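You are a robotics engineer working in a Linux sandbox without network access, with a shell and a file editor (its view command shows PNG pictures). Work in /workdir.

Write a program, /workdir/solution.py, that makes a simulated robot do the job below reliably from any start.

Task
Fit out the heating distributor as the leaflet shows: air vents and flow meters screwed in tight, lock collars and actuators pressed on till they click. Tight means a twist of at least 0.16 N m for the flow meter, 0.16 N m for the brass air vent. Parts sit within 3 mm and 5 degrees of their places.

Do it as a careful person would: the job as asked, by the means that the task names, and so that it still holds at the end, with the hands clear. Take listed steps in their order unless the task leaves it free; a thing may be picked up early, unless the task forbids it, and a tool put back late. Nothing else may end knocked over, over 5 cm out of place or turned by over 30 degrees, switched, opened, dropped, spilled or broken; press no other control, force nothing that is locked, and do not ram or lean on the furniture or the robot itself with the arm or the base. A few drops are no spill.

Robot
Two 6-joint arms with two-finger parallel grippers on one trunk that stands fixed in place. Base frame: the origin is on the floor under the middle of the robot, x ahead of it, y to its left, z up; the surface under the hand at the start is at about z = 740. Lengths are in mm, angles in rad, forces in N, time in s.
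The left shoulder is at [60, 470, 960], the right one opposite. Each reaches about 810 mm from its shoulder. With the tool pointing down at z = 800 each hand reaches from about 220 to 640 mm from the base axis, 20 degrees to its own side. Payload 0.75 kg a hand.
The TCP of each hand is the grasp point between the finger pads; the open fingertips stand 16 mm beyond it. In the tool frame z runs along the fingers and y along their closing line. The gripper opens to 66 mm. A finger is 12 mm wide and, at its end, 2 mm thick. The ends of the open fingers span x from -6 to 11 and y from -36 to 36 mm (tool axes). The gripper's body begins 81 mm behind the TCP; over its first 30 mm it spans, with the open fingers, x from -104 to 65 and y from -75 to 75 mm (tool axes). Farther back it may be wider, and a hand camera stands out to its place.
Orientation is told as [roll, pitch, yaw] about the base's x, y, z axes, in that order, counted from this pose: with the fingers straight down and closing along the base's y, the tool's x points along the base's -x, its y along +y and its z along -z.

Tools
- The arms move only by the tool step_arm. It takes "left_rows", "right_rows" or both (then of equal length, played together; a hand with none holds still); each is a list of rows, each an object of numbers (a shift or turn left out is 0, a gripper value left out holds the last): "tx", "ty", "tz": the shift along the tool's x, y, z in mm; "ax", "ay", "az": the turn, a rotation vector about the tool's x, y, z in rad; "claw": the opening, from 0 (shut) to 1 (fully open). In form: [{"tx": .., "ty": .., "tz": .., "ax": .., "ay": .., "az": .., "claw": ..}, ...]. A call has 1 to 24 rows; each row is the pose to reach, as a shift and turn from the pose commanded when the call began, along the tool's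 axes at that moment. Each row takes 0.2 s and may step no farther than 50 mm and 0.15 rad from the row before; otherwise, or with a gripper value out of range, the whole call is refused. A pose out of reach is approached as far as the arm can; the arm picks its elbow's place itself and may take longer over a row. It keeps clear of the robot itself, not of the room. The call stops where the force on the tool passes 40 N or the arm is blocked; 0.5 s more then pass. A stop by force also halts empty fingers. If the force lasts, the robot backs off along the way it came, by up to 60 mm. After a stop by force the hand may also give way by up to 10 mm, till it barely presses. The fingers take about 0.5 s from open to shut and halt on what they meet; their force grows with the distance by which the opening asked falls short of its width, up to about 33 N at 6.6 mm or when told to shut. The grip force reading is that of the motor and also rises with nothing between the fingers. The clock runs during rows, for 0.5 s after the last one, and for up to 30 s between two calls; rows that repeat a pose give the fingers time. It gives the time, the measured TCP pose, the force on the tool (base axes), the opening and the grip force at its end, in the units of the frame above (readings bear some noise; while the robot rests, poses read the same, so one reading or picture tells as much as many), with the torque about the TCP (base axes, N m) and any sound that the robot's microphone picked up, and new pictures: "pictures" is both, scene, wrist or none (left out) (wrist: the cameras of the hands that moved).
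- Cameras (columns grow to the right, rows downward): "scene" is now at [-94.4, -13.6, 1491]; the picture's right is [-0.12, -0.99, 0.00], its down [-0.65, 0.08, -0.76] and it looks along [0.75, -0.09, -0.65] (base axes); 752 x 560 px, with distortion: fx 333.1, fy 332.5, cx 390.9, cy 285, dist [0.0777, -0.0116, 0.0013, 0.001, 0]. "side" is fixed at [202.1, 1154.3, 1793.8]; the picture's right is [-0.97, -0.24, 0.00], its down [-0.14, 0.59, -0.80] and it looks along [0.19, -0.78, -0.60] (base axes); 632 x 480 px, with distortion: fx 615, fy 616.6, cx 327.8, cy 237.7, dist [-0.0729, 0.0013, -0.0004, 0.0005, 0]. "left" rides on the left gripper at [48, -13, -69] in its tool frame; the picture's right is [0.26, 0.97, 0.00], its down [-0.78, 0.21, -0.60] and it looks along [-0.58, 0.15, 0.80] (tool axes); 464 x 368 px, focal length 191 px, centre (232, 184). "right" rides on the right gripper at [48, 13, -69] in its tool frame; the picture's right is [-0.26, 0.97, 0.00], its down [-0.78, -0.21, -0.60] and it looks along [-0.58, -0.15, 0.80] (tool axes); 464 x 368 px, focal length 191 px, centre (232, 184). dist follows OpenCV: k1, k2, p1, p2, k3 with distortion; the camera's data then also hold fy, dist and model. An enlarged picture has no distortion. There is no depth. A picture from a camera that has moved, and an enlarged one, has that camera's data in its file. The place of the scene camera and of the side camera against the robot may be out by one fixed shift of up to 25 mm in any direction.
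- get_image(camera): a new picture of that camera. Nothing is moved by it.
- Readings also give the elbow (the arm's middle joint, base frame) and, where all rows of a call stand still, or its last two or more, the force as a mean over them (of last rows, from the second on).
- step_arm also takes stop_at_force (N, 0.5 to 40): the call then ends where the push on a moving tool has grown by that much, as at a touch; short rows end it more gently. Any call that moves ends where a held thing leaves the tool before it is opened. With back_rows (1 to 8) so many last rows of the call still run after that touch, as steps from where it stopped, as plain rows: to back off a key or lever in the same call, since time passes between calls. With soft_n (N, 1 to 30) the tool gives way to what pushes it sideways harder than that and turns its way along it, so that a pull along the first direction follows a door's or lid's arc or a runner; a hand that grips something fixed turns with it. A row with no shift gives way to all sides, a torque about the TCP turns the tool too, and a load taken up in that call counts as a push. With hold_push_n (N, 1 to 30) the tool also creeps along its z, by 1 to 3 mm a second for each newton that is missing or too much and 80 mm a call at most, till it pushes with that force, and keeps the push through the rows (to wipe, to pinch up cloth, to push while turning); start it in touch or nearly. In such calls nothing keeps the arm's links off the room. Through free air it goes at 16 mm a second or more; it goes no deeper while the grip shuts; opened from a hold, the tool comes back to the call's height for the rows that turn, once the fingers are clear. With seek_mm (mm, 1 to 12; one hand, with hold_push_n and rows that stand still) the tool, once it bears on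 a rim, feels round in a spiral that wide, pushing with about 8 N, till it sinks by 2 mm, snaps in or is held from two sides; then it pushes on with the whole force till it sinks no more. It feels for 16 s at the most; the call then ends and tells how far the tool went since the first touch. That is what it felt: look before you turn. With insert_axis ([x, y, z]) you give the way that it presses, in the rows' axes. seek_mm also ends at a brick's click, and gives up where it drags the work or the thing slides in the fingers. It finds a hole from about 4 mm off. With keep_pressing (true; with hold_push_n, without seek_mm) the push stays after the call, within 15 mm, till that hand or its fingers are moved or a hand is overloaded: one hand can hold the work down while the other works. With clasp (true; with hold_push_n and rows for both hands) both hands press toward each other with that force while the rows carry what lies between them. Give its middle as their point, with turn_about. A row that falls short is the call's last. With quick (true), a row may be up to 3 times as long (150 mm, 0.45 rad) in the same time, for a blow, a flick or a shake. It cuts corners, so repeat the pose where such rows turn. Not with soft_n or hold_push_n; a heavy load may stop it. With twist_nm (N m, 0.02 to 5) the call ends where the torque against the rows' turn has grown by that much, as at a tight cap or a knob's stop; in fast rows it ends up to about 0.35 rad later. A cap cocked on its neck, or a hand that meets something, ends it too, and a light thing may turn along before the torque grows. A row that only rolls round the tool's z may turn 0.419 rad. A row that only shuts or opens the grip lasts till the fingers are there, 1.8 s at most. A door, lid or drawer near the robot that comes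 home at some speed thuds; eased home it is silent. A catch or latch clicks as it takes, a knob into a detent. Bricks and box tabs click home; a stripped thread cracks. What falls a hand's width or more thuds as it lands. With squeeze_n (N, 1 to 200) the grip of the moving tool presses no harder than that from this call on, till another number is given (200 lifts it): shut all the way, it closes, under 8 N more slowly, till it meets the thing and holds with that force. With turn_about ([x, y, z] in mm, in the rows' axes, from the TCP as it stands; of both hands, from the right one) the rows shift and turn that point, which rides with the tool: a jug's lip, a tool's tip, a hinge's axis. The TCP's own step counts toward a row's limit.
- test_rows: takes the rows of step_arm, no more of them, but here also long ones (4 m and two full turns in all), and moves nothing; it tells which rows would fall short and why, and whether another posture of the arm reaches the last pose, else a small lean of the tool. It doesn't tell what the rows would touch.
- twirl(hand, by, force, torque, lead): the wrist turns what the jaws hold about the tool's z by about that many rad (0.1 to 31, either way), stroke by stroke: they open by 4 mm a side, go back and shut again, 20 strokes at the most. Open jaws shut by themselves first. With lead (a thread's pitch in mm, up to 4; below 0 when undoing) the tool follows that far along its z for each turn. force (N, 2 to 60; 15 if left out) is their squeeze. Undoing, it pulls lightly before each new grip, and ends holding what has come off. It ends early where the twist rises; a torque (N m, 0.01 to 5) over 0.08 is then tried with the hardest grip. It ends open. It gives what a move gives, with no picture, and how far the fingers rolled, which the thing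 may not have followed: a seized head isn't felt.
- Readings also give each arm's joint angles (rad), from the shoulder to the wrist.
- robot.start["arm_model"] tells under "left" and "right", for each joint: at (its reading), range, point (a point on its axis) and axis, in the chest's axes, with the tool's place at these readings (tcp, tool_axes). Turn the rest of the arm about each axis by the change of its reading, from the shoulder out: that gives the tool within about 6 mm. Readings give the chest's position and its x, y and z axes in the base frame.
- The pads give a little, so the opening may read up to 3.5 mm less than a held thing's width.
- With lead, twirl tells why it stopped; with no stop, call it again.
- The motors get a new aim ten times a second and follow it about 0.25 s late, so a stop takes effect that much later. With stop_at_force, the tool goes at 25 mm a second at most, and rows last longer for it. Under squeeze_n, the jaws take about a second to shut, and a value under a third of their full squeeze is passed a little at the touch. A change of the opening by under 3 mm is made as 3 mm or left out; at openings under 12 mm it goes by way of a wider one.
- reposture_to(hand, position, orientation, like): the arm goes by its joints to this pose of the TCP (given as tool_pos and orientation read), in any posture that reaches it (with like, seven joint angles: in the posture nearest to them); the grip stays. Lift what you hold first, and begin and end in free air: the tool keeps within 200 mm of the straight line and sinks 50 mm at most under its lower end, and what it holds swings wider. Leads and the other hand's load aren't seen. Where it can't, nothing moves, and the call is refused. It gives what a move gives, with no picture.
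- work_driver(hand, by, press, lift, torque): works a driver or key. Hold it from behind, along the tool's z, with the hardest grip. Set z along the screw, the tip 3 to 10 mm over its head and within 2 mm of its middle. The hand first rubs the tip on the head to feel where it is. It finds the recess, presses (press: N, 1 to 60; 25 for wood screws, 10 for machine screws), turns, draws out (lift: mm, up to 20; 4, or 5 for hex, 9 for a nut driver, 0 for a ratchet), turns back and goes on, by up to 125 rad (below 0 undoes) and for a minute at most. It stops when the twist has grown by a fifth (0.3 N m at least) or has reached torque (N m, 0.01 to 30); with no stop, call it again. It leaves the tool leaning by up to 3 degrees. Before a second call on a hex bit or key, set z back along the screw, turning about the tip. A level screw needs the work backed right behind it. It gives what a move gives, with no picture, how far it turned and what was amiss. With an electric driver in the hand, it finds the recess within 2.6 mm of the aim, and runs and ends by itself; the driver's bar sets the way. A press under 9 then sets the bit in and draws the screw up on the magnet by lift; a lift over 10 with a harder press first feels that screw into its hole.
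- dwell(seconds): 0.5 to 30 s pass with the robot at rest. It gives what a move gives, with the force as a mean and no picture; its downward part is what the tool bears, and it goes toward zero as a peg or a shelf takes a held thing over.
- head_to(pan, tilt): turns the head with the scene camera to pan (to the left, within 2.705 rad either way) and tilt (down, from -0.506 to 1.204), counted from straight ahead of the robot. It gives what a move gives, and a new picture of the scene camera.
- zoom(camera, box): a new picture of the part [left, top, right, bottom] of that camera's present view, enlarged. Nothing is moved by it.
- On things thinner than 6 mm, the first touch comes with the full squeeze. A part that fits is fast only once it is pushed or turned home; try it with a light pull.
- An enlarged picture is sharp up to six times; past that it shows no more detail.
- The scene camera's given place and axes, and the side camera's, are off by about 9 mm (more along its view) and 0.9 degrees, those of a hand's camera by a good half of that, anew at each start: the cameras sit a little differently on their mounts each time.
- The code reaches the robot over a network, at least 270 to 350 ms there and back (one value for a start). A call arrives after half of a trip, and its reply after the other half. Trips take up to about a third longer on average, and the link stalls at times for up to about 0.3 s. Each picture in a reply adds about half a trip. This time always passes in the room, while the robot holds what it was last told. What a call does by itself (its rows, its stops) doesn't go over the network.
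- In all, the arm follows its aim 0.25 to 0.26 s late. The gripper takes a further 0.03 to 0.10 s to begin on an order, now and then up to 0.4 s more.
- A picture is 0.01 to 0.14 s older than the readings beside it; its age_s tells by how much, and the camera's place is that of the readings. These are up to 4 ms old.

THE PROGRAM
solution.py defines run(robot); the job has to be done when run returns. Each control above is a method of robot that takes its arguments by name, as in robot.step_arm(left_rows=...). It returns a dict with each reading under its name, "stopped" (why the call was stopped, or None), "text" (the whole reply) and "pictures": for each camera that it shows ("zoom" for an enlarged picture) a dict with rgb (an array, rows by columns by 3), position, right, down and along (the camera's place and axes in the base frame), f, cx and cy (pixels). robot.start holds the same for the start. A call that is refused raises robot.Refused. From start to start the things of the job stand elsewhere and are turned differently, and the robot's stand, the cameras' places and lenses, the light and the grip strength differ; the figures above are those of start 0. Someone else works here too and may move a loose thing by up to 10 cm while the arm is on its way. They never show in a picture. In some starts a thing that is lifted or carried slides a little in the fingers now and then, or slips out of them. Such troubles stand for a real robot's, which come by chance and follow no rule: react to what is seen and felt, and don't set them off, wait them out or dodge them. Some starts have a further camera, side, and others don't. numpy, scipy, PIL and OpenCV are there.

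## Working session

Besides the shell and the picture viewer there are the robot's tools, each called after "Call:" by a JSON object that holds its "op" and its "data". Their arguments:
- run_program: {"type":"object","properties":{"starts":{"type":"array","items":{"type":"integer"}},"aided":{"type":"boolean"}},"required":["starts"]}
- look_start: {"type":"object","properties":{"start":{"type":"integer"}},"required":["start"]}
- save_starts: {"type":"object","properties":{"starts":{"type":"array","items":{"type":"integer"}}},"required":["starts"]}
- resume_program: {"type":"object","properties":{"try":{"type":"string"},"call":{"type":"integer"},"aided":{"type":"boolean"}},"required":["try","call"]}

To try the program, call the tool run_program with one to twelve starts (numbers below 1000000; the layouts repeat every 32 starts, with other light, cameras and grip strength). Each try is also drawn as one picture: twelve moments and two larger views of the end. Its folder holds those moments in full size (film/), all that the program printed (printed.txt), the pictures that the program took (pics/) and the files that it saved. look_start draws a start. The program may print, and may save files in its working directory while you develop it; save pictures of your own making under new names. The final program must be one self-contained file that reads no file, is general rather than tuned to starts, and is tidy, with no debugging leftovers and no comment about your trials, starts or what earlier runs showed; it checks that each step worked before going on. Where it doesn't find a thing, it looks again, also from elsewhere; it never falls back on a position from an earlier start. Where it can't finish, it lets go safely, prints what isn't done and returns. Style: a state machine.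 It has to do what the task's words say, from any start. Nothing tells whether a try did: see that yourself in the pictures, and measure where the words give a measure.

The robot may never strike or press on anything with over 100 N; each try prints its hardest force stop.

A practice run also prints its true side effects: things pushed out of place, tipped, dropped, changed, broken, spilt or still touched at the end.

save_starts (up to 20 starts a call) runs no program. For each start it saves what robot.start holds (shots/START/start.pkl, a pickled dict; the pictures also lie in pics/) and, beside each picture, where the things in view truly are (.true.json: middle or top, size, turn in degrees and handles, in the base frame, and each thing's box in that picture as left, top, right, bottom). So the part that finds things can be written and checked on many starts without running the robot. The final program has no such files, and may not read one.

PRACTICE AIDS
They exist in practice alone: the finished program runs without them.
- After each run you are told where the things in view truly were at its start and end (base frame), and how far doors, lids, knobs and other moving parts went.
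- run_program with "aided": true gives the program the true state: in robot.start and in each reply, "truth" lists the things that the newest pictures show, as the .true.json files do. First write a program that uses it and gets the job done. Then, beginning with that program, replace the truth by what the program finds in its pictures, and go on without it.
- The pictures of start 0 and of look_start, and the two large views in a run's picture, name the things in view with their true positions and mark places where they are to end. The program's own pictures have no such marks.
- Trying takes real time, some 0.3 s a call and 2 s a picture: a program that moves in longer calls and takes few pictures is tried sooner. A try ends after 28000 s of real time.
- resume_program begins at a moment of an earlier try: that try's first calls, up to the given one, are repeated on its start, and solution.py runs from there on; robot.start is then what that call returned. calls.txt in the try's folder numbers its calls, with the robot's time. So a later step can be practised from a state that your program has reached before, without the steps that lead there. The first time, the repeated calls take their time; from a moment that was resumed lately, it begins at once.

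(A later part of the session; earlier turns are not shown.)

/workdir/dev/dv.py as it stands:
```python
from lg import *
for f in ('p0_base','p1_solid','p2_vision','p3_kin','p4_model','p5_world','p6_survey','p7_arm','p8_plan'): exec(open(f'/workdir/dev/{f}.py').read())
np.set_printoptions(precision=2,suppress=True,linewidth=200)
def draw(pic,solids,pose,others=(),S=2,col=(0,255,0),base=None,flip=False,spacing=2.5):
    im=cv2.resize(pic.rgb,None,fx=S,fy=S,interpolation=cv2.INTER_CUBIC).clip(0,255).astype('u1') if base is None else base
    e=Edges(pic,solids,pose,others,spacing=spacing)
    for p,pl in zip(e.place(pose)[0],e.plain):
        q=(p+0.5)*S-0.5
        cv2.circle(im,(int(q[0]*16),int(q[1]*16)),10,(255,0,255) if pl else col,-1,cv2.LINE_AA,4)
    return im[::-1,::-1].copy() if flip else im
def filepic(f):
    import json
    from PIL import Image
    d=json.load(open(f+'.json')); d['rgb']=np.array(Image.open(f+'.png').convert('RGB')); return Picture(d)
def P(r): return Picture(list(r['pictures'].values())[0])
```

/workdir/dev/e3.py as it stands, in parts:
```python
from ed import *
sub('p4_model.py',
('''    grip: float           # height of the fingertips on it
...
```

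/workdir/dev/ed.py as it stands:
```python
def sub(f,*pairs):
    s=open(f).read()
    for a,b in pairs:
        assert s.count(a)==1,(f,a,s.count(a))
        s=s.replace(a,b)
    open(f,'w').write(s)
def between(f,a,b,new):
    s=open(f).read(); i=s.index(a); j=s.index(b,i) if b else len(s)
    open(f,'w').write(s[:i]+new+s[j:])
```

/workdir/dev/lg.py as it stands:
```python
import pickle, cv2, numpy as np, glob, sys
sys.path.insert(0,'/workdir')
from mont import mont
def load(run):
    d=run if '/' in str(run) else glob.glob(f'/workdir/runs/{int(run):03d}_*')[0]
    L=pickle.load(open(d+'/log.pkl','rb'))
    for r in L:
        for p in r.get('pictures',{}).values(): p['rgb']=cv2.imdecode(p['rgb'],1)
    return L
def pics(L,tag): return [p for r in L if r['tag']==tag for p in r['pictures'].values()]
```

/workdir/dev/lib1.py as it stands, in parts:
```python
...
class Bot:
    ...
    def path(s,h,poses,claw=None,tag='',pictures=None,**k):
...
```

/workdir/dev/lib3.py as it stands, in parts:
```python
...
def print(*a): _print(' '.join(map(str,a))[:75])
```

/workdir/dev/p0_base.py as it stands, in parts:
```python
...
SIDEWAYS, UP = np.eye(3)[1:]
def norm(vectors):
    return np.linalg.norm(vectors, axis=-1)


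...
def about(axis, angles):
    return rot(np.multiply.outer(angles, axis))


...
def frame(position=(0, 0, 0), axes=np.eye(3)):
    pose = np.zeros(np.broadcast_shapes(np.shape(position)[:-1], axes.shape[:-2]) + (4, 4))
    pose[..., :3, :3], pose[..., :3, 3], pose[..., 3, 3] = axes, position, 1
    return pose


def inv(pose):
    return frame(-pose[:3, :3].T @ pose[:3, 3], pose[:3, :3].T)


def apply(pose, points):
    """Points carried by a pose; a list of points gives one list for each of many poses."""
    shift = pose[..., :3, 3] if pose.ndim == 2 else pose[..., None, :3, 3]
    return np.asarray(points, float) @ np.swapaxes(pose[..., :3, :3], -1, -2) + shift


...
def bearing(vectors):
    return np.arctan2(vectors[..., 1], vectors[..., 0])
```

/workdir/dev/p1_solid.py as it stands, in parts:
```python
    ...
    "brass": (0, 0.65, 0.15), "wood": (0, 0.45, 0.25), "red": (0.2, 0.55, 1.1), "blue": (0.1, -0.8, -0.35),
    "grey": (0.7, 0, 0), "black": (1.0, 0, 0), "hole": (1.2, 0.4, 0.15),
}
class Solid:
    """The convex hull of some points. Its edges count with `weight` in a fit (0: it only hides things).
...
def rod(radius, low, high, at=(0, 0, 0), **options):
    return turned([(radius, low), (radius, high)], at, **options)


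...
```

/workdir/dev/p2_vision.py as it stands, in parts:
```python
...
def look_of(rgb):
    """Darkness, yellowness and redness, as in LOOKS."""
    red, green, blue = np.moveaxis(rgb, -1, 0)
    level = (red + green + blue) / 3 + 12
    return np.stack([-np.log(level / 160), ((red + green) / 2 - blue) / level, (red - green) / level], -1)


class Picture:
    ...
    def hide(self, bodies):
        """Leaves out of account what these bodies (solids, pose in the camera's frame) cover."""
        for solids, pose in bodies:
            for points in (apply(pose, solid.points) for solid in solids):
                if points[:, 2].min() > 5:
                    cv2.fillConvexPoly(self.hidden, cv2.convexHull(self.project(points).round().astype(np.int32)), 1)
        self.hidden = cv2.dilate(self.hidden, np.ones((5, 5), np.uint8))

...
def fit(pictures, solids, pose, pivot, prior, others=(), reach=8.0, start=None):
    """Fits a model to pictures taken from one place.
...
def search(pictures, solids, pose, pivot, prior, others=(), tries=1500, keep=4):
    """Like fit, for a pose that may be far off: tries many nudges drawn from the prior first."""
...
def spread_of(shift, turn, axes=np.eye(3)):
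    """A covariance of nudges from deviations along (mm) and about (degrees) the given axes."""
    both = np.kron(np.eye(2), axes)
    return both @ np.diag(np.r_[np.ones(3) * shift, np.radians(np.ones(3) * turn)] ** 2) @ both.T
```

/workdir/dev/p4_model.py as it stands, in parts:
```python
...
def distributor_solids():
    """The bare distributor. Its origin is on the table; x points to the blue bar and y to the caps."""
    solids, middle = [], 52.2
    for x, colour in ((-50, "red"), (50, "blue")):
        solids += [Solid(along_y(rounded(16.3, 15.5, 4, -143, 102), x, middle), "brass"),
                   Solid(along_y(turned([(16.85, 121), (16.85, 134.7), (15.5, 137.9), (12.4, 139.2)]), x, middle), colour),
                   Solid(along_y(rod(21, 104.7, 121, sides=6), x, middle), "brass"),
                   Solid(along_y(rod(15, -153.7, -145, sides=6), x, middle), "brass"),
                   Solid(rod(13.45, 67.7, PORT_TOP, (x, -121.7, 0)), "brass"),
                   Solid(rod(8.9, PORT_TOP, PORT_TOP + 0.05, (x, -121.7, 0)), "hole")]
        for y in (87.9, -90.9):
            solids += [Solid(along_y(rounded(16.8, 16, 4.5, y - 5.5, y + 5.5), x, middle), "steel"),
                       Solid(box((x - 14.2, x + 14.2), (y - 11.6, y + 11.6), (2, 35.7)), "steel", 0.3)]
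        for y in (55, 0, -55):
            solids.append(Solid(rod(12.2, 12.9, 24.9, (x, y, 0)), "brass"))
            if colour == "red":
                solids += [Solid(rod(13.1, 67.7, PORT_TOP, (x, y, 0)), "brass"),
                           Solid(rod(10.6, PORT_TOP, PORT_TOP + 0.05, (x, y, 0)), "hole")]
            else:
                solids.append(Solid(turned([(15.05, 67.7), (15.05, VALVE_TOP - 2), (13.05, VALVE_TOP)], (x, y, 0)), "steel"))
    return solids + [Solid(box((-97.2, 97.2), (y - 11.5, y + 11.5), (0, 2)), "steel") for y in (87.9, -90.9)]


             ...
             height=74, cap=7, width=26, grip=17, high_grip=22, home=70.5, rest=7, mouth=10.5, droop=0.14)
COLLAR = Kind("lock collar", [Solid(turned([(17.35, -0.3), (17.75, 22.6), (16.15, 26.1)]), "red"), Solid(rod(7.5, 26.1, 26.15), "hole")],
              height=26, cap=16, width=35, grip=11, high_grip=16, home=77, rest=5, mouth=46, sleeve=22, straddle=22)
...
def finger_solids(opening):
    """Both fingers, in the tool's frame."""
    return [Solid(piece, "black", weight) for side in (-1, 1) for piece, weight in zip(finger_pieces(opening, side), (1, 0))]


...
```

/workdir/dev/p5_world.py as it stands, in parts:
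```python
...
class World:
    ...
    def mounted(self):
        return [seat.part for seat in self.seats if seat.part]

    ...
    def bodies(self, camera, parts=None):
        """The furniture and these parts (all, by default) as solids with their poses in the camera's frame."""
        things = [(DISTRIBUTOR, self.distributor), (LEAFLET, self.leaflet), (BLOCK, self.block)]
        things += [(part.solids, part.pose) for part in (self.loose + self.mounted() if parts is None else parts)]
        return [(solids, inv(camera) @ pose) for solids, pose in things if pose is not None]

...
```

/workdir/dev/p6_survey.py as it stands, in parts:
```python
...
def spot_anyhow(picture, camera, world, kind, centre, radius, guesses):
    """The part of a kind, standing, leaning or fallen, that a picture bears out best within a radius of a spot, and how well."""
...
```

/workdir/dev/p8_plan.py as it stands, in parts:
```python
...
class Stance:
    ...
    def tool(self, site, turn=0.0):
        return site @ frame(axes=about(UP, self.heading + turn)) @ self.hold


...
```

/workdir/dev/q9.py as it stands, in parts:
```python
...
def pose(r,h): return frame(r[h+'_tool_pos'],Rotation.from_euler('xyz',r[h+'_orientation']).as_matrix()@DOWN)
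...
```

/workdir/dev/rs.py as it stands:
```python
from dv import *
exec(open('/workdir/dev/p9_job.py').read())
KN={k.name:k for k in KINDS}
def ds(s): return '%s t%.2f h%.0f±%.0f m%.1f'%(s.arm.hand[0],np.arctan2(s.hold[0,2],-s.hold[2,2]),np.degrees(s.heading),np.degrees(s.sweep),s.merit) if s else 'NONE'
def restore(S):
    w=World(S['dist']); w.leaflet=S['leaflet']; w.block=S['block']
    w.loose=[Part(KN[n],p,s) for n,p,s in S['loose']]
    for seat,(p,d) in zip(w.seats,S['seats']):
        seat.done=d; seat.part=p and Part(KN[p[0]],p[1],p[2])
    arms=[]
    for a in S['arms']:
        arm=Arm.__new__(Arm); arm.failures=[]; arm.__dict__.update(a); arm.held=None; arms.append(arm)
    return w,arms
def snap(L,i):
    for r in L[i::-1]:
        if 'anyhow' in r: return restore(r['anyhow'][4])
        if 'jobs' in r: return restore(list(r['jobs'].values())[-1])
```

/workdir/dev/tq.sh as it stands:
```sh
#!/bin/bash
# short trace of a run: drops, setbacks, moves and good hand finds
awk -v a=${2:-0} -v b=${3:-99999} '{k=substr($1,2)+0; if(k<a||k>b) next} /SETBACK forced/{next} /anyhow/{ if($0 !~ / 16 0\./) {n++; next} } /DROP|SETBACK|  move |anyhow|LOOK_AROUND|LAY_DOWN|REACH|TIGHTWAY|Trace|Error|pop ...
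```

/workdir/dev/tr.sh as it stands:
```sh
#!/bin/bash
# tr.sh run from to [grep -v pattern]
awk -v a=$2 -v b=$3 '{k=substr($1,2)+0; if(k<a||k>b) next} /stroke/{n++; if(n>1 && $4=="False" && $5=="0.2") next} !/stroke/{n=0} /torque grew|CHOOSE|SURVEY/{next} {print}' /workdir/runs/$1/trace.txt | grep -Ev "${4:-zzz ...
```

```bash
cd /workdir/dev; ./tq.sh 027_start43 1200; ./tq.sh 027_start34 1200 | head -20;  ./tq.sh 027_start139 1150; grep -c ">> stopped.*40 N" /workdir/runs/027_start139/trace.txt; grep -B1 ">> stopped.*40 N" /workdir/runs/027_start139/trace.txt | cut -c1-110
```

```text
[1210] move collar [707 237 740 ] l t0.50 h-20 m9.0 -> [514 -3.6 823 ] 6.8
[1244] move collar [514 -3.6 823 ] r t0.60 h50 m8.8 -> [614 -58 822 ] 8.8
[1290] move collar [741 373 740 ] l t0.90 h-45 m7.7 -> [614 -3.8 822 ] 7.7
[1294] SETBACK the collar is not where it was seen
[1300] anyhow collar [668 406] 16 0.56 at [668 406 750] tilt 177 az 13 TRUE d[-0.7 1. 3.4] tilt 0
[1305] move collar [693 309 740 ] l t0.90 h-60 m7.7 -> [614 -3.8 822 ] 7.7
[1352] move collar [667 405 762] l t-2.25 h175 m2.7 -> [350 324 757] LYING 4.2
[1385] move collar [350 324 757] l t0.90 h0 m8.5 -> [614 51 822 ] 7.9
[1408] SETBACK the left hand has met something
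[1434] SETBACK the left hand has met something
[1451] SETBACK the left hand has met something
[1468] SETBACK the left hand has met something
[1485] SETBACK the left hand has met something
[1503] SETBACK the left hand has met something
[1518] SETBACK the collar is not to be seen on its seat
(2 looks) [1531] LOOK_AROUND t=2781 cpu=250
[1536] anyhow collar [618 49] 16 0.42 at [617 50 852] tilt 1 az -37 TRUE d[-1.7 1.1 0.7] tilt 180
[1536] move collar [616 50 839] l t0.80 h-80 m8.0 -> [614 51 822 ] 7.5
[1548] SETBACK the left arm was stopped: the force on the tool passed its limit at 40 N
[1575] SETBACK the left hand has met something
[1592] SETBACK the left hand has met something
[1607] SETBACK the collar is not to be seen on its seat
(2 looks) [1621] LOOK_AROUND t=2940 cpu=273
(4 looks) [1635] anyhow collar [617 50] 16 0.37 at [615 51 852] tilt 2 az -12 TRUE d[-0.1 0.4 0.6] tilt 180
[1635] move collar [614 50 839] l t0.80 h-80 m5.4 -> [614 51 822 ] 5.4
[1669] SETBACK the collar is not to be seen on its seat
[1675] anyhow collar [616 50] 16 0.25 at [609 54 862] tilt 18 az 150 TRUE d[5.7 -2.8 -8.8] tilt 180
[1680] move collar [612 51 849] l t0.20 h-50 m8.4 -> [350 337 740 ] 6.5
[1713] move collar [350 337 740 ] l t0.50 h-85 m8.3 -> [614 51 822 ] 6.2
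[1750] SETBACK the left hand has met something
[1766] SETBACK the collar is not to be seen on its seat
[1772] anyhow collar [616 50] 16 0.26 at [609 54 862] tilt 18 az 150 TRUE d[5.8 -2.6 -8.9] tilt 180
[1777] move actuator [566 240 740 ] l t0.60 h10 m8.4 -> [514 -58 811] 8.4
[1825] move actuator [421 200 740 ] l t0.50 h5 m8.5 -> [514 -3.6 811] 8.6
[1873] move actuator [466 316 740 ] l t0.50 h-65 m8.5 -> [514 51 811] 8.5
[1267] move collar [671 372 740 ] l t0.50 h-35 m8.7 -> [527 8.4 823 ] 6.7
[1294] SETBACK the collar does not go in
[1309] SETBACK the collar does not go in
[1323] SETBACK the collar does not go in
[1344] move collar [527 8.4 823 ] r t0.60 h45 m8.8 -> [628 -46 822 ] 8.8
[1388] move collar [603 318 740 ] l t0.90 h-105 m7.6 -> [627 8.8 822 ] 7.6
[1437] move collar [749 194 740 ] l t0.70 h-25 m7.7 -> [627 63 822 ] 7.8
[1482] move actuator [574 252 740 ] l t0.50 h-60 m8.6 -> [528 -46 811] 8.7
[1532] move actuator [504 311 739] l t0.50 h-110 m8.5 -> [527 8.4 811] 8.5
[1580] move actuator [400 362 740 ] l t0.50 h-75 m8.4 -> [527 63 811] 8.4
[1229] move collar [690 254 740 ] l t0.50 h-20 m9.0 -> [497 13 823 ] 6.8
[1256] SETBACK the collar does not go in
[1278] move collar [497 13 823 ] r t0.60 h50 m8.8 -> [597 -41 822 ] 8.8
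[1326] move collar [725 390 740 ] l t0.90 h-45 m7.7 -> [597 13 822 ] 7.7
[1375] move collar [676 326 740 ] l t0.60 h-30 m8.6 -> [597 68 822 ] 8.6
[1422] move actuator [550 257 740 ] l t0.60 h-55 m8.4 -> [497 -41 811] 8.4
[1425] SETBACK the actuator is not where it was seen
[1431] anyhow actuator [557 202] 16 0.57 at [558 202 767] tilt 0 az 107 TRUE d[-1.2 0.5 0. ] tilt 0
[1435] move actuator [557 201 739] l t0.60 h-15 m8.4 -> [497 -41 811] 8.5
[1483] move actuator [404 217 740 ] l t0.50 h-80 m8.5 -> [497 13 811] 8.6
[1533] move actuator [450 333 740 ] l t0.50 h-65 m8.5 -> [497 68 811] 8.5
7
[873]   stroke 40 False 0.2 w 24.1 F[ 6.4  4.1 -4.3] Tz 0.09 [-0.9 -0.9 -3.1]
[878]    >> stopped in row 4 (right hand): the force on the tool passed its limit at 40 N (the readings are fr
--
[898]   stroke 40 False 0.3 w 24.4 F[-11.8 -14.9   5. ] Tz 0.04 [0.5 0.3 0.9]
[903]    >> stopped in row 6 (right hand): the force on the tool passed its limit at 40 N (the readings are fr
--
[908]   stroke 39 False 0.3 w 24.4 F[10.6  8.6 -1. ] Tz 0.12 [-0.6 -0.6 -2.6]
[913]    >> stopped in row 7 (right hand): the force on the tool passed its limit at 40 N (the readings are fr
--
[918]   stroke 39 False 0.3 w 24.4 F[7.6 2.5 0.1] Tz 0.14 [-0.6 -0.7 -0.7]
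[923]    >> stopped in row 7 (right hand): the force on the tool passed its limit at 40 N (the readings are fr
[923]   stroke 24 True 0.3 w 24.3 F[-2.9 -0.3 -3.2] Tz -0.11 [ 1.5 -1.  -0.5]
[928]    >> stopped in row 8 (right hand): the force on the tool passed its limit at 40 N (the readings are fr
--
[958]   stroke 40 False 0.3 w 24.4 F[ 0.8 -3.2 -1.6] Tz 0.09 [0.4 0.2 1.2]
[963]    >> stopped in row 7 (right hand): the force on the tool passed its limit at 40 N (the readings are fr
--
[983]   stroke 40 False 0.3 w 24.4 F[ 1.5 -1.7 -1.7] Tz 0.1 [-0.3 -0.4  1.5]
[988]    >> stopped in row 8 (right hand): the force on the tool passed its limit at 40 N (the readings are fr
```

```bash
cd /workdir/dev; export OMP_NUM_THREADS=1 OPENBLAS_NUM_THREADS=1; ./tr.sh 027_start43 1294 1304; ./tr.sh 027_start43 1380 1412; cat sh.py; sed -n '/^class Edges/,$p' p2_vision.py
```

```text
[1294] find 0.00 n72 None 
[1294] SETBACK the lock collar is not where it was seen
[1294] RECOVER t=2343 cpu=165
[1296] EXAMINE t=2346 cpu=165
[1299] anyhow lock collar [720. 389.] 90 0.60 at [668. 406. 751.] tilt 0 az 58 TRUE d[-0.9 0.6 1.8] tilt 0
[1300] anyhow lock collar [668. 406.] 16 0.56 at [668. 406. 750.] tilt 177 az 13 TRUE d[-0.7 1. 3.4] tilt 0
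[1385] loose col*[350 324] act[421 200] act[467 316] act[567 241] block True
[1385] move lock collar [350. 324.5 757.8] l t0.90 h0±0 m8.5 -> [614.9 51.2 822. ] 7.9
[1385] PICK t=2518 cpu=223
[1388] find 0.51 n48 [ 3.3 -2.5 -3.1] TRUE d[ 2.7 11.4 -22.8] tilt 90
[1391] find 0.62 n50 [ 0.1 0.6 -0.6] TRUE d[ -0.6 13.9 -19.7] tilt 90
[1394] closed 33.5 F[-5.8 0.1 6. ] Tz 0.12
[1397] hold 0.44 w 33.5 tip [ 1.6 -0.7 7.9] tilt [ 0.4 57.3] TRUE d[ -0.7 14. -18.3] tilt 91
[1397] PUT t=2549 cpu=224
[1401] bearings True 0.38 n481 [ 0.1 -0.7 1.4]
[1402] hold 0.40 w 33.0 tip [6.3 0.2 7.1] tilt [ 0.3 -1.3] TRUE d[ 0.3 0. -0.7] tilt 179
[1404] settled [0.6 0.9 1.4]
[1405] bearings True 0.39 n651 [ 0.1 0.4 -1.8]
[1406] hold 0.40 w 33.0 tip [6.3 0.2 7.2] tilt [ 0.5 -0.1] TRUE d[ 0.4 -1.3 -2.5] tilt 179
[1408] SETBACK the left hand has met something
[1408] RECOVER t=2566 cpu=226
[1410] PUT t=2569 cpu=226
import sys
from lg import *
run=sys.argv[1]; cols=int(sys.argv[2]); scale=float(sys.argv[3])
L=load(run); ims=[];labs=[]
if len(sys.argv)==4:
    for i,r in enumerate(L):
        if r['pictures']: print(i,r['name'],r['tag'],r['args'].get('camera',''),end=' | ')
    sys.exit()
for k in sys.argv[4:]:
    r=L[int(k)]
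    for c,p in r['pictures'].items():
        im=p['rgb']; cam=r['args'].get('camera',c)
        if cam in('left','right'): im=im[::-1,::-1].copy()
        im=cv2.resize(im,(int(464*scale),int(464*scale*im.shape[0]/im.shape[1])),interpolation=cv2.INTER_AREA)
        ims.append(im); labs.append(f"{k} {r['tag']}")
mont(ims,'/workdir/m.png',cols,labels=labs)
class Edges:
    """Points on the visible edges of some solids, with the change of look expected across each."""

    def __init__(self, picture, solids, pose, others=(), spacing=5.0, whole=False):
        self.picture = picture
        eye = inv(pose)[:3, 3]
        outlines = [(solid.outline(eye), solid.weight) for solid in solids if solid.weight]
        ends = np.concatenate([outline for outline, _ in outlines])
        weight = np.concatenate([np.full(len(outline), w) for outline, w in outlines])
        seen = apply(pose, ends)
        length = np.minimum(norm(np.diff(picture.project(seen), axis=1))[:, 0], 1500) * (seen[..., 2].max(1) > 20)
        total = np.cumsum(length)
        marks = np.arange(spacing / 2, total[-1], spacing)
        edge = np.searchsorted(total, marks)
        span = ends[edge, 1] - ends[edge, 0]
        points = ends[edge, 1] - span * ((total[edge] - marks) / length[edge])[:, None]
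        seen = apply(pose, points)
        keep = (whole | picture.shows(picture.project(seen))) & (seen[:, 2] > 20)
        self.points, self.tangents, self.weight = points[keep], unit(span[keep]), weight[edge][keep]
        pixels, normals, seen = self.place(pose)
        distance, look = cast([(solids, pose), *others], picture.rays(np.r_[pixels + 0.7 * normals, pixels - 0.7 * normals]))
        distance, look = distance.reshape(2, -1), look.reshape(2, -1, 3)
        slack = 1.0 + 4.0 * norm(seen) / picture.focal[0]
        keep = (distance.min(0) > norm(seen) - 3 * slack) & (distance.max(0) > norm(seen) - slack)
        self.points, self.tangents, self.weight = self.points[keep], self.tangents[keep], self.weight[keep]
        change = (look[0] - look[1])[keep]
        self.plain = norm(change) < 0.25
        self.change = unit(change)
        self.weight = self.weight * np.where(self.plain, 0.5 * (look[0, keep, 0] < 0.5), 1.0)

    def place(self, pose):
        """Pixels, edge normals in the picture, and points in the camera's frame."""
        seen = apply(pose, self.points)
        pixels = self.picture.project(seen)
        along = unit(self.picture.project(seen + 0.05 * self.tangents @ pose[:3, :3].T) - pixels)
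        return pixels, along[:, ::-1] * (-1, 1), seen

    def agreement(self, step):
        """From 0 to 1: how well a step in look (samples by anything by 3) is the expected one."""
        signed = (step * self.change[:, None]).sum(-1)
        return np.clip(np.where(self.plain[:, None], norm(step) * 2.5, signed * 3.0), 0, 1)

    def scores(self, points, normals, blur):
        """The mean agreement for each of many placings (samples by placings by 3) of these edges."""
        pixels, across = self.picture.project(points), 1.2 * blur * normals
        step = self.picture.looks(pixels + across, blur) - self.picture.looks(pixels - across, blur)
        weight = self.weight * np.where(self.plain, 0.3, 1.0)
        return weight @ (self.agreement(step) * self.picture.shows(pixels, 0)) / max(weight.sum(), 1e-9)

    def probe(self, pose, reach):
        """Finds the picture's edges across each sample: their offsets (px) and how well each agrees."""
        self.pixels, self.normals, _ = self.place(pose)
        steps = np.arange(-reach - 2, reach + 2.1, 0.5)
        line = self.pixels[:, None] + steps[:, None] * self.normals[:, None]
        side = self.normals[:, None, ::-1] * (-1.5, 1.5)
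        colours = sum(sample(self.picture.smooth, line + k * side) for k in (-1, 0, 1)) / 3
        slope = norm(colours[:, 2:] - colours[:, :-2])
        before, here, after = slope[:, 2:-4], slope[:, 3:-3], slope[:, 4:-2]
        peak = (here > before) & (here >= after) & (here > 3)
        self.offsets = steps[4:-4] + peak * 0.25 * (after - before) / np.maximum(2 * here - before - after, 1e-6)
        looks = look_of(colours)
        sharpness = here / (here + 0.25 * slope.max(1, keepdims=True) + 3)
        self.quality = peak * sharpness * self.agreement(looks[:, 8:] - looks[:, :-8])

    def residuals(self, pose, spread):
        """For each sample: the offset to its likeliest edge (px), and how much that edge is believed."""
        moved = ((self.picture.project(apply(pose, self.points)) - self.pixels) * self.normals).sum(1)
        offsets = self.offsets - moved[:, None]
        belief = self.quality * np.exp(-0.5 * (offsets / spread) ** 2)
        best = np.arange(len(belief)), belief.argmax(1)
        return offsets[best], belief[best]

    def jacobian(self, pose, pivot):
        """The samples' motion across their edges (px) for a nudge of the pose about the pivot."""
        seen = apply(pose, self.points)
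        pull = self.normals * self.picture.focal / seen[:, 2:]
        pull = np.c_[pull, -(pull * seen[:, :2]).sum(1) / seen[:, 2]]
        return np.c_[pull, np.cross(seen - pivot, pull)]


@dataclass
class Fit:
    pose: np.ndarray          # of the model, in the camera's frame
    score: float              # share of the model's edges that the pictures bear out
    count: int                # edge samples in view
    information: np.ndarray   # what the pictures tell about a nudge about the pivot


def fit(pictures, solids, pose, pivot, prior, others=(), reach=8.0, start=None):
    """Fits a model to pictures taken from one place.

    The pose, and the pivot about which the covariance `prior` of its nudge holds, are in the camera's frame.
    `reach` is how far (px of the first picture) its edges may lie from where the start puts them.
    """
    stiffness = np.linalg.inv(prior)
    held, current = apply(inv(pose), pivot), pose if start is None else start
    for spreads in (np.geomspace(reach / 2, 1.5, 7), np.geomspace(2.0, 1.0, 4), (1.0, 0.8, 0.8)):
        views = [Edges(picture, solids, current, others) for picture in pictures]
        views = [view for view in views if len(view.points) > 5]
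        if not views:
            return Fit(pose, 0.0, 0, np.zeros((6, 6)))
        zooms = [np.sqrt(view.picture.focal[0] / pictures[0].focal[0]) for view in views]
        for view, zoom in zip(views, zooms):
            view.probe(current, np.ceil(2 * spreads[0] * zoom) + 1)
        for spread in spreads:
            centre = apply(current, held)
            information, pull, support = np.zeros((6, 6)), np.zeros(6), 0.0
            for view, zoom in zip(views, zooms):
                offset, belief = view.residuals(current, spread * zoom)
                rows = view.jacobian(current, centre)
                weighted = rows.T * (view.weight * belief / (spread * zoom) ** 2)
                information, pull = information + weighted @ rows, pull + weighted @ offset
                support += view.weight @ belief
            drift = np.r_[centre - pivot, gap(pose, current)[3:]]
            current = nudge(current, np.linalg.solve(information + stiffness, pull - stiffness @ drift), centre)
    return Fit(current, support / sum(view.weight.sum() for view in views),
               sum(len(view.points) for view in views), information)


def search(pictures, solids, pose, pivot, prior, others=(), tries=1500, keep=4):
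    """Like fit, for a pose that may be far off: tries many nudges drawn from the prior first."""
    edges = Edges(pictures[0], solids, pose, others)
    edges = Edges(pictures[0], solids, pose, others, spacing=max(3.0, len(edges.points) / 50))
    if len(edges.points) < 10:
        return Fit(pose, 0.0, 0, np.zeros((6, 6)))
    random = np.random.default_rng(0)
    _, normals, seen = edges.place(pose)
    root, stiffness = np.linalg.cholesky(prior), np.linalg.inv(prior)
    steps = np.zeros((1, 6))
    for scale, blur in ((1.2, 4.0), (0.4, 3.0), (0.15, 2.0)):
        steps = np.r_[steps, np.resize(steps, (tries, 6)) + scale * random.normal(size=(tries, 6)) @ root.T]
        points = np.einsum("kij,nj->nki", Rotation.from_rotvec(steps[:, 3:]).as_matrix(), seen - pivot)
        points += pivot + steps[:, :3]
        merit = edges.scores(points, normals[:, None], blur) - 0.002 * ((steps @ stiffness) * steps).sum(1)
        order = np.argsort(-merit)[:300]
        pixels, chosen = pictures[0].project(points[:, order]), []
        for k in range(len(order)):
            if len(chosen) < 20 and all(norm(pixels[:, k] - pixels[:, j]).mean() > 1.5 * blur for j in chosen):
                chosen.append(k)
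        steps = steps[order[chosen]]
    starts = [pose] + [nudge(pose, step, pivot) for step in steps[:keep]]
    fits = [fit(pictures, solids, pose, pivot, prior, others, start=start) for start in starts]
    return max(fits, key=lambda found: found.score * min(1.0, found.count / max(f.count for f in fits) + 0.2))


def has_colour(picture, solids, pose, others):
    """Whether the picture has about the colour of a model where that would show."""
    corners = picture.project(apply(pose, np.concatenate([solid.points for solid in solids])))
    pixels = np.stack(np.meshgrid(*np.linspace(corners.min(0), corners.max(0), 24).T), -1).reshape(-1, 2)
    distance, look = cast([(solids, pose)], picture.rays(pixels))
    shown = picture.shows(pixels) & (distance < cast(others, picture.rays(pixels))[0])
    if not shown.any():
        return False
    expected, seen = look[shown, 1:].mean(0), picture.looks(pixels[shown], 2.0)[:, 1:].mean(0)
    return norm(seen - expected) < 0.21 + 0.3 * norm(expected)


def scan(picture, solids, poses, blur):
    """How well the picture bears out each of many poses (in the camera's frame) in which a model looks alike."""
    middle = poses[norm(poses[:, :3, 3] - poses[:, :3, 3].mean(0)).argmin()]
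    edges = Edges(picture, solids, middle, spacing=3 * blur, whole=True)
    scores = []
    for some in np.array_split(poses, len(poses) // 3000 + 1):
        points = apply(some, edges.points).swapaxes(0, 1)
        ahead = apply(some, edges.points + 0.05 * edges.tangents).swapaxes(0, 1)
        along = unit(picture.project(ahead) - picture.project(points))
        scores.append(edges.scores(points, along[..., ::-1] * (-1, 1), blur))
    return np.concatenate(scores)


def spread_of(shift, turn, axes=np.eye(3)):
    """A covariance of nudges from deviations along (mm) and about (degrees) the given axes."""
    both = np.kron(np.eye(2), axes)
    return both @ np.diag(np.r_[np.ones(3) * shift, np.radians(np.ones(3) * turn)] ** 2) @ both.T
```

```bash
cd /workdir/dev; export OMP_NUM_THREADS=1 OPENBLAS_NUM_THREADS=1; python3 - <<'E'
from dv import *
L=load('/workdir/runs/027_start43')
print([(i,L[i]['name']) for i in list(range(1296,1302))+list(range(1532,1538))+list(range(1700,1725)) if L[i]['pictures']])
E
python3 sh.py /workdir/runs/027_start43 3 0.9 1299 1300 1536 1397 1716 1719
```

```text
[(1299, 'zoom'), (1300, 'zoom'), (1535, 'zoom'), (1536, 'zoom'), (1701, 'get_image'), (1702, 'zoom'), (1705, 'get_image'), (1706, 'zoom'), (1712, 'zoom'), (1713, 'zoom'), (1716, 'get_image'), (1719, 'get_image')]
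```

View /workdir/m.png

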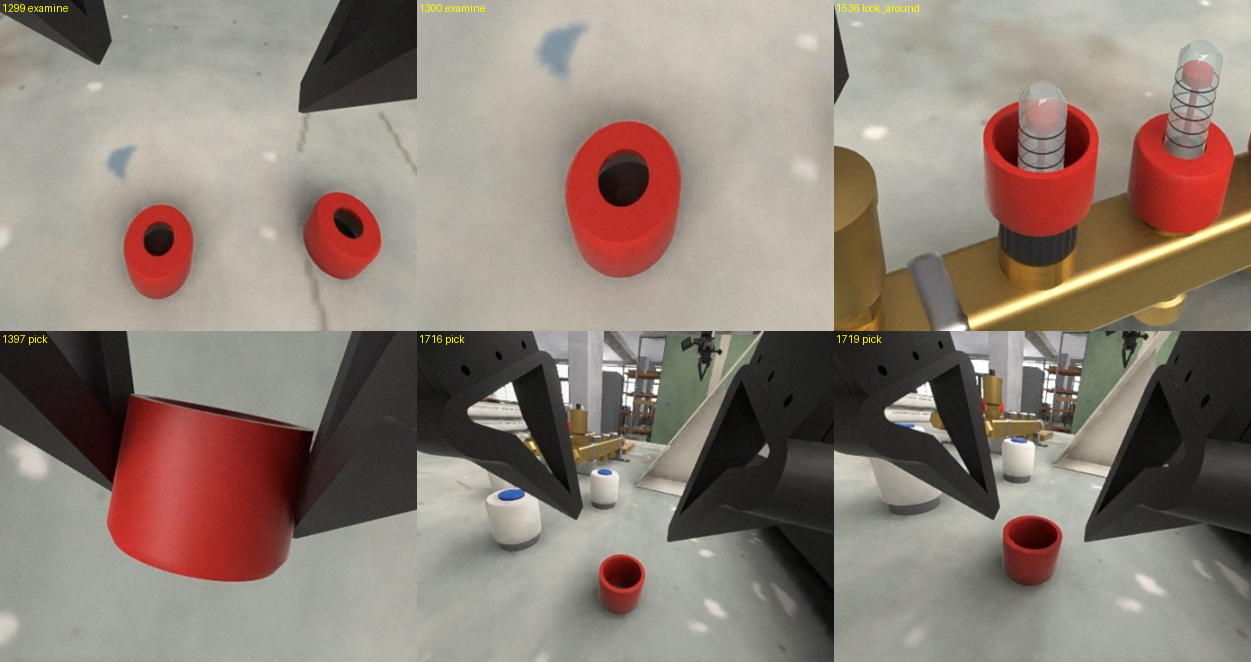

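```bash
cd /workdir/dev; export OMP_NUM_THREADS=1 OPENBLAS_NUM_THREADS=1; sed -n '1,/^class Edges/p' p2_vision.py; cat f2.py | head -40; ls /workdir/runs | sed 's/_start.*//' | uniq -c | tr '\n' ' '
```

```text
# ---------------------------------------------------------------------------
# Vision: fitting the edges of a model to a picture
# ---------------------------------------------------------------------------

def sample(image, pixels):
    """The image's colours at pixel positions of any shape."""
    flat = pixels.reshape(-1, 2).astype(np.float32)
    padded = np.resize(flat, (len(flat) // 1000 + 1, 1000, 2))
    values = cv2.remap(image, padded, None, cv2.INTER_LINEAR, borderMode=cv2.BORDER_REPLICATE)
    return values.reshape(-1, 3)[:len(flat)].reshape(*pixels.shape[:-1], 3)


def look_of(rgb):
    """Darkness, yellowness and redness, as in LOOKS."""
    red, green, blue = np.moveaxis(rgb, -1, 0)
    level = (red + green + blue) / 3 + 12
    return np.stack([-np.log(level / 160), ((red + green) / 2 - blue) / level, (red - green) / level], -1)


class Picture:
    """A picture without distortion, and the camera's pose as the robot gives it."""

    def __init__(self, data):
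        self.focal = np.array([data["f"], data.get("fy", data["f"])], float)
        self.centre = np.array([data["cx"], data["cy"]], float) - 0.5
        rgb = np.asarray(data["rgb"])
        if data.get("dist") is not None:
            matrix = np.r_[np.c_[np.diag(self.focal), self.centre], [UP]]
            rgb = cv2.undistort(rgb, matrix, np.array(data["dist"], float))
        self.rgb = rgb.astype(np.float32)
        self.smooth = cv2.GaussianBlur(self.rgb, (0, 0), 0.7)
        self.size = np.array(rgb.shape[1::-1])
        axes = np.array([data["right"], data["down"], data["along"]], float).T
        self.given = frame(data["position"], Rotation.from_matrix(axes).as_matrix())
        self.blurred, self.hidden = {}, np.zeros(rgb.shape[:2], np.uint8)

    def hide(self, bodies):
        """Leaves out of account what these bodies (solids, pose in the camera's frame) cover."""
        for solids, pose in bodies:
            for points in (apply(pose, solid.points) for solid in solids):
                if points[:, 2].min() > 5:
                    cv2.fillConvexPoly(self.hidden, cv2.convexHull(self.project(points).round().astype(np.int32)), 1)
        self.hidden = cv2.dilate(self.hidden, np.ones((5, 5), np.uint8))

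    def heighten(self, power):
        """Brings out faint edges."""
        self.rgb = 160 * (self.rgb / np.maximum(np.median(self.rgb, axis=(0, 1)), 1)) ** power
        self.smooth, self.blurred = cv2.GaussianBlur(self.rgb, (0, 0), 0.7), {}

    def looks(self, pixels, blur):
        if blur not in self.blurred:
            self.blurred[blur] = cv2.GaussianBlur(look_of(self.rgb), (0, 0), blur)
        return sample(self.blurred[blur], pixels)

    def project(self, points):
        return points[..., :2] / np.maximum(points[..., 2:], 1.0) * self.focal + self.centre

    def rays(self, pixels):
        flat = (pixels - self.centre) / self.focal
        return unit(np.concatenate([flat, np.ones_like(flat[..., :1])], -1))

    def shows(self, pixels, border=3):
        inside = np.clip(pixels, border, self.size - 1 - border)
        return (inside == pixels).all(-1) & (self.hidden[inside[..., 1].astype(int), inside[..., 0].astype(int)] == 0)


def enlarged(robot, camera, view, point, half_width):
    """A new, enlarged picture of the part of a camera's view that reaches so far (mm) round a point in its frame."""
    half = view.size * np.clip(half_width * view.focal[0] / point[2] / view.size[0], 1 / 12, 1 / 2)
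    middle = np.clip(view.project(point), half, view.size - half)
    return Picture(robot.zoom(camera=camera, box=np.r_[middle - half, middle + half].tolist())["pictures"]["zoom"])


def cast(bodies, rays):
    """Distance to, and look of, what each ray meets first; bodies are (solids, pose in the camera's frame)."""
    distance, look = np.full(len(rays), np.inf), np.tile(LOOKS["unknown"], (len(rays), 1))
    for solids, pose in bodies:
        eye, local = inv(pose)[:3, 3], rays @ pose[:3, :3]
        for solid in solids:
            entry = solid.entry(eye, local)
            nearer = entry < distance
            distance[nearer], look[nearer] = entry[nearer], solid.look
    return distance, look


class Edges:
from rs import *
import time
def redo(run,idx):
    L=load('/workdir/runs/'+run); g=[]
    for i in idx:
        name,c,rad,cam,S,hid=L[i]['anyhow']; w,arms=restore(S); pic=P(L[i]); t0=time.time()
        pic.hide([(finger_solids(L[i]['width']),inv(L[i]['mount']))])
        s,p=spot_anyhow(pic,cam,w,KN[name],c,rad,g if rad<20 else [])
        flip=abs(bearing(w.distributor[:3,0]))>1.5
        T=w.distributor@inv(frame((550,10,740),about(UP,np.pi)) if flip else frame((550,-10,740)))
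        tr=[(apply(T,t['centre'])-p.middle,t['tilt']) for t in L[i].get('truth') or [] if p and name.split()[-1] in t['name']]
        print(i,rad,'%.2f'%s,p and (p.middle.round(),'tilt %.0f az %.0f'%(np.degrees(np.arccos(min(1,p.pose[2,2]))),np.degrees(bearing(p.pose[:3,2])))),min(tr,key=lambda x:norm(x[0])) if tr else '','%.1fs'%(time.time()-t0))
        g=[p] if p else []
if __name__=='__main__': redo(sys.argv[1],list(map(int,sys.argv[2:])))
      1 001       1 003       1 004       3 005       1 006       1 007       1 008       1 009       1 010       1 011       1 012      10 013      10 014       1 015       1 016       4 017       4 018       6 019       4 020       2 021       3 022       3 023       8 024      10 025       6 026       8 027 
```

```bash
cd /workdir/dev; export OMP_NUM_THREADS=1 OPENBLAS_NUM_THREADS=1; cat > h1.py <<'E'
# collects close looks at collars/actuators with truth
from rs import *
import glob,pickle,os
R=[]
for d in sorted(glob.glob('/workdir/runs/02[0-9]_*')):
    if not os.path.exists(d+'/log.pkl'): continue
    L=load(d)
    for i,r in enumerate(L):
        if 'anyhow' in r and r['anyhow'][2]==16 and 'width' in r:
            name,c,rad,cam,S,hid=r['anyhow']; w,arms=restore(S)
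            flip=abs(bearing(w.distributor[:3,0]))>1.5
            T=w.distributor@inv(frame((550,10,740),about(UP,np.pi)) if flip else frame((550,-10,740)))
            tr=[(apply(T,t['centre']),t['tilt']) for t in r.get('truth') or [] if name.split()[-1] in t['name']]
            tr=[t for t in tr if norm((t[0]-c)[:2])<20]
            if tr and 'anyhow' in L[i-1]: R.append((d[-12:],i,L[i-1],r,tr[0]))
pickle.dump(R,open('close.pkl','wb'))
for x in R: print(x[0],x[1],x[3]['anyhow'][0][-6:],x[4][1],end=' | ')
E
python3 h1.py; python3 - <<'E'
from dv import *
L=load('/workdir/runs/027_start43')
im=P(L[1536]).rgb[::-1,::-1]; s=im.shape[1]/417.6
for x,y in ((1015-834,125),(1070-834,130),(1000-834,140),(1040-834,200),(990-834,130)): print(im[int(y*s),int(x*s)],look_of(im[int(y*s),int(x*s)]))
im=P(L[1719]).rgb[::-1,::-1]; s=im.shape[1]/417.6
for x,y in ((1030-834,530-331),(1030-834,542-331),(1030-834,570-331)): print(im[int(y*s),int(x*s)],look_of(im[int(y*s),int(x*s)]))
E
```

```text
/021_start11 93  meter 0 | /021_start11 878  meter 0 | /021_start11 897  meter 0 | /021_start11 916  meter 0 | /021_start11 935  meter 0 | s/021_start2 59 tuator 0 | /022_start11 109  meter 0 | s/022_start2 65 tuator 0 | s/022_start2 1560 tuator 90 | s/022_start2 1568 tuator 90 | s/022_start2 1572 tuator 90 | s/022_start4 93 r vent 14 | s/022_start4 103 r vent 14 | s/022_start4 107 r vent 14 | s/022_start4 944 collar 0 | s/023_start1 63  meter 0 | s/023_start1 313 r vent 90 | s/023_start1 915 collar 180 | s/023_start1 1042 tuator 0 | s/023_start1 1132 tuator 90 | s/023_start3 63 r vent 90 | s/023_start3 252 r vent 90 | s/023_start3 413  meter 98 | s/023_start3 643 collar 180 | s/023_start3 852 tuator 0 | s/023_start5 422  meter 98 | s/023_start5 638  meter 98 | s/023_start5 818  meter 98 | s/023_start5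 1201 tuator 180 | s/023_start5 1269 tuator 90 | s/024_start4 790 collar 0 | /024_start44 190 r vent 0 | /024_start44 1007 tuator 0 | /024_start49 791 collar 0 | /024_start49 1037 tuator 90 | /026_start34 109 tuator 0 | /026_start34 1558 tuator 90 | /026_start43 213 r vent 0 | /026_start43 1314 collar 0 | /026_start43 1701 collar 90 | /026_start66 78 tuator 0 | /026_start66 170 tuator 0 | /026_start66 212 tuator 0 | /026_start98 122 tuator 0 | 027_start130 111 tuator 0 | 027_start139 1431 tuator 0 | /027_start34 132 tuator 0 | /027_start43 1300 collar 0 | /027_start43 1536 collar 180 | /027_start43 1635 collar 180 | /027_start43 1675 collar 180 | /027_start43 1772 collar 180 | [101.  20.  15.] [1.03 0.79 1.41]
[75.  9.  4.] [1.35 0.92 1.6 ]
[97. 19. 13.] [1.07 0.82 1.42]
[174.  42.  35.] [0.51 0.76 1.38]
[192.  45.  35.] [0.44 0.81 1.43]
[67. 10.  8.] [1.38 0.76 1.41]
[42.  3.  1.] [1.77 0.79 1.43]
[109.  37.  30.] [0.82 0.61 1.02]
```

```bash
cd /workdir/dev; export OMP_NUM_THREADS=1 OPENBLAS_NUM_THREADS=1; cat > h2.py <<'E'
from rs import *
import pickle
R=pickle.load(open('close.pkl','rb'))
def go(r,g):
    name,c,rad,cam,S,hid=r['anyhow']; w,arms=restore(S); pic=P(r)
    pic.hide([(finger_solids(r['width']),inv(r['mount']))])
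    s,p=spot_anyhow(pic,cam,w,KN[name],c,rad,g)
    if p is None: return s,p,0
    F=p.pose@frame(UP*p.kind.height,about(SIDEWAYS,np.pi))
    f=fit([pic],p.solids,inv(cam)@F,apply(inv(cam),p.middle),spread_of(2,2),w.bodies(cam))
    return s,p,f.score
for d,i,r0,r1,(c,t) in R:
    if sys.argv[1] not in r1['anyhow'][0]: continue
    s0,p0,f0=go(r0,[]); s,p,f=go(r1,[p0] if p0 else [])
    T=lambda p: '%.0f'%np.degrees(np.arccos(np.clip(p.pose[2,2],-1,1)))
    print(d,i,'true',t,'| wide %.2f (flip %.2f)'%(s0,f0),T(p0),'| close %.2f (flip %.2f)'%(s,f),T(p),(c-p.middle).round(1),flush=True)
E
python3 h2.py collar > /tmp/a.txt &
cp p4_model.py /tmp/p4_old.py; sleep 5; python3 - <<'E'
from ed import *
sub('p1_solid.py',('"hole": (1.2, 0.4, 0.15),','"hole": (1.2, 0.4, 0.15), "dark red": (1.0, 0.55, 1.1),'))
sub('p4_model.py',(''', "red"), Solid(rod(7.5, 26.1, 26.15), "hole")],''',''', "red"),
                              Solid(rod(7.5, 26.1, 26.15), "hole"), Solid(rod(14.6, -0.35, -0.3), "dark red")],'''))
E
python3 h2.py collar > /tmp/b.txt; wait; cat /tmp/a.txt; echo; cat /tmp/b.txt
```

```text
s/022_start4 944 true 0 | wide 0.71 (flip 0.59) 0 | close 0.59 (flip 0.50) 0 [-1.4  0.2  0.2]
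s/023_start1 915 true 180 | wide 0.47 (flip 0.26) 179 | close 0.51 (flip 0.19) 179 [-0.2  1.8  0.8]
s/023_start3 643 true 180 | wide 0.40 (flip 0.34) 174 | close 0.41 (flip 0.19) 175 [-0.1 -0.1  0.4]
s/024_start4 790 true 0 | wide 0.64 (flip 0.61) 0 | close 0.56 (flip 0.55) 0 [-0.1  1.5  1.6]
/024_start49 791 true 0 | wide 0.72 (flip 0.57) 0 | close 0.62 (flip 0.43) 0 [0.2 0.3 1. ]
/026_start43 1314 true 0 | wide 0.68 (flip 0.63) 0 | close 0.59 (flip 0.52) 0 [-0.6  0.7  3.3]
/026_start43 1701 true 90 | wide 0.61 (flip 0.56) 90 | close 0.56 (flip 0.39) 90 [0.5 0.5 1.6]
/027_start43 1300 true 0 | wide 0.60 (flip 0.60) 177 | close 0.56 (flip 0.52) 178 [-0.8  0.9  3.7]
/027_start43 1536 true 180 | wide 0.49 (flip 0.61) 2 | close 0.41 (flip 0.52) 2 [-1.8  1.1  0.9]
/027_start43 1635 true 180 | wide 0.40 (flip 0.49) 5 | close 0.31 (flip 0.53) 2 [-0.2  0.5  0.7]
/027_start43 1675 true 180 | wide 0.07 (flip 0.26) 0 | close 0.06 (flip 0.16) 0 [ 2.7 -0.9 18.7]
/027_start43 1772 true 180 | wide 0.30 (flip 0.44) 18 | close 0.26 (flip 0.36) 18 [ 5.7 -2.6 -8.8]

s/022_start4 944 true 0 | wide 0.71 (flip 0.32) 0 | close 0.59 (flip 0.27) 0 [-1.4  0.2  0.2]
s/023_start1 915 true 180 | wide 0.56 (flip 0.33) 179 | close 0.59 (flip 0.19) 180 [-0.5  1.7  1.1]
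s/023_start3 643 true 180 | wide 0.62 (flip 0.34) 180 | close 0.61 (flip 0.19) 180 [ 0.6  0.2 -0.2]
s/024_start4 790 true 0 | wide 0.64 (flip 0.32) 0 | close 0.56 (flip 0.28) 0 [-0.1  1.5  1.6]
/024_start49 791 true 0 | wide 0.72 (flip 0.31) 0 | close 0.62 (flip 0.24) 0 [0.2 0.3 0.9]
/026_start43 1314 true 0 | wide 0.68 (flip 0.30) 0 | close 0.59 (flip 0.24) 0 [-0.6  0.7  3.2]
/026_start43 1701 true 90 | wide 0.56 (flip 0.43) 90 | close 0.56 (flip 0.36) 90 [0.5 0.5 1.6]
/027_start43 1300 true 0 | wide 0.59 (flip 0.34) 0 | close 0.51 (flip 0.31) 0 [-1.1  0.8  2.1]
/027_start43 1536 true 180 | wide 0.49 (flip 0.56) 2 | close 0.41 (flip 0.51) 2 [-1.8  1.1  0.9]
/027_start43 1635 true 180 | wide 0.40 (flip 0.43) 5 | close 0.31 (flip 0.54) 2 [-0.2  0.5  0.7]
/027_start43 1675 true 180 | wide 0.07 (flip 0.13) 0 | close 0.06 (flip 0.09) 0 [ 2.7 -0.9 18.7]
/027_start43 1772 true 180 | wide 0.30 (flip 0.23) 18 | close 0.26 (flip 0.22) 18 [ 5.7 -2.6 -8.8]
```

```bash
cd /workdir/dev; export OMP_NUM_THREADS=1 OPENBLAS_NUM_THREADS=1; cat > h3.py <<'E'
from rs import *
import glob
for d in sys.argv[1:]:
    L=load('/workdir/runs/'+d); o=[]
    for i,r in enumerate(L):
        if r['name']=='get_image' and r['tag']=='pick':
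            w,arms=snap(L,i); cam=r['cam']; tool=cam@inv(r['mount'])
            part=min(w.loose,key=lambda p:norm((p.middle-tool[:3,3])[:2]))
            if not part.kind.straddle: continue
            pic=P(r); others=[(finger_solids(r['width']),inv(r['mount']))]+w.bodies(cam,[p for p in w.loose+w.mounted() if p is not part])
            pose=inv(cam)@part.pose; prior=spread_of((7,7,1.5),0.3 if part.upright else 3,cam[:3,:3].T)
            f=search([pic],part.solids,pose,apply(pose,UP*part.kind.grip),prior,others,tries=600)
            F=f.pose@frame(UP*part.kind.height,about(SIDEWAYS,np.pi))
            g=fit([pic],part.solids,F,apply(F,UP*13),spread_of(1.5,1),others,reach=4)
            o.append('%d%s%s %.2f/%.2f'%(i,part.kind.name.split()[-1][0],'' if part.upright else '*',f.score,g.score))
    print(d,' '.join(o),flush=True)
E
python3 h3.py 027_start43 027_start34 027_start50 > /tmp/a.txt & python3 h3.py 023_start1 023_start3 027_start36 024_start49; wait; cat /tmp/a.txt
```

```text
023_start1 103a 0.49/0.08 106a 0.55/0.07 899c 0.66/0.31 902c 0.65/0.27 922c 0.65/0.31 925c 0.65/0.24 973a 0.48/0.10 976a 0.51/0.10 1024a 0.38/0.04 1027a 0.54/0.16 1051a 0.40/0.02 1054a 0.50/0.15 1105a 0.40/0.07 1108a 0.49/0.13 1136c* 0.56/0.42 1139c* 0.60/0.38 1169a 0.47/0.08 1172a 0.52/0.08
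023_start3 570c 0.73/0.31 573c 0.72/0.27 625c 0.72/0.34 628c 0.71/0.28 651c 0.74/0.33 654c 0.73/0.27 701a 0.49/0.07 704a 0.53/0.09 734a 0.53/0.10 737a 0.53/0.10 784a 0.54/0.08 787a 0.57/0.09 833a 0.51/0.10 836a 0.55/0.13 860a 0.51/0.08 863a 0.55/0.15
027_start36 777c 0.66/0.30 780c 0.66/0.24 824c 0.68/0.26 827c 0.68/0.25 868c 0.69/0.32 871c 0.70/0.23 911a 0.48/0.06 914a 0.55/0.08 945a 0.55/0.11 948a 0.60/0.13 990a 0.49/0.08 993a 0.58/0.20 1036a 0.44/0.04 1039a 0.57/0.16
024_start49 784c 0.00/0.00 798c 0.70/0.30 801c 0.69/0.27 850c 0.72/0.31 853c 0.69/0.25 894c 0.70/0.30 897c 0.70/0.24 941a 0.53/0.06 944a 0.59/0.10 974a 0.52/0.10 977a 0.56/0.10 1020a 0.54/0.07 1023a 0.59/0.15 1044a 0.53/0.06 1047a 0.59/0.18 1091a* 0.51/0.12 1094a* 0.54/0.14 1124a* 0.53/0.17 1127a* 0.49/0.16 1158a 0.54/0.09 1161a 0.61/0.12
027_start43 1214c 0.67/0.38 1217c 0.66/0.40 1248c 0.54/0.30 1251c 0.51/0.33 1294c 0.01/0.01 1309c 0.62/0.35 1312c 0.62/0.32 1356c* 0.40/0.60 1359c* 0.40/0.55 1388c* 0.48/0.59 1391c* 0.58/0.50 1539a 0.00/0.00 1542a 0.00/0.00 1638a 0.00/0.00 1641a 0.00/0.00 1684c 0.40/0.28 1687c 0.31/0.24 1716c 0.40/0.61 1719c 0.41/0.61 1781a 0.46/0.13 1784a 0.48/0.17 1829a 0.52/0.14 1832a 0.50/0.16 1876a 0.52/0.10 1879a 0.49/0.10
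027_start34 135a 0.54/0.15 138a 0.52/0.13 1271c 0.66/0.34 1274c 0.66/0.36 1348c 0.57/0.36 1351c 0.52/0.34 1392c 0.69/0.30 1395c 0.66/0.26 1441c 0.68/0.36 1444c 0.66/0.38 1486a 0.50/0.16 1489a 0.51/0.10 1535a 0.49/0.12 1538a 0.49/0.08 1583a 0.49/0.13 1586a 0.51/0.09
027_start50 779c 0.71/0.32 782c 0.70/0.30 822c 0.70/0.25 825c 0.69/0.25 871c 0.72/0.32 874c 0.71/0.21 915a 0.50/0.06 918a 0.55/0.07 967a 0.55/0.12 970a 0.58/0.10 1013a 0.49/0.11 1016a 0.54/0.15
```

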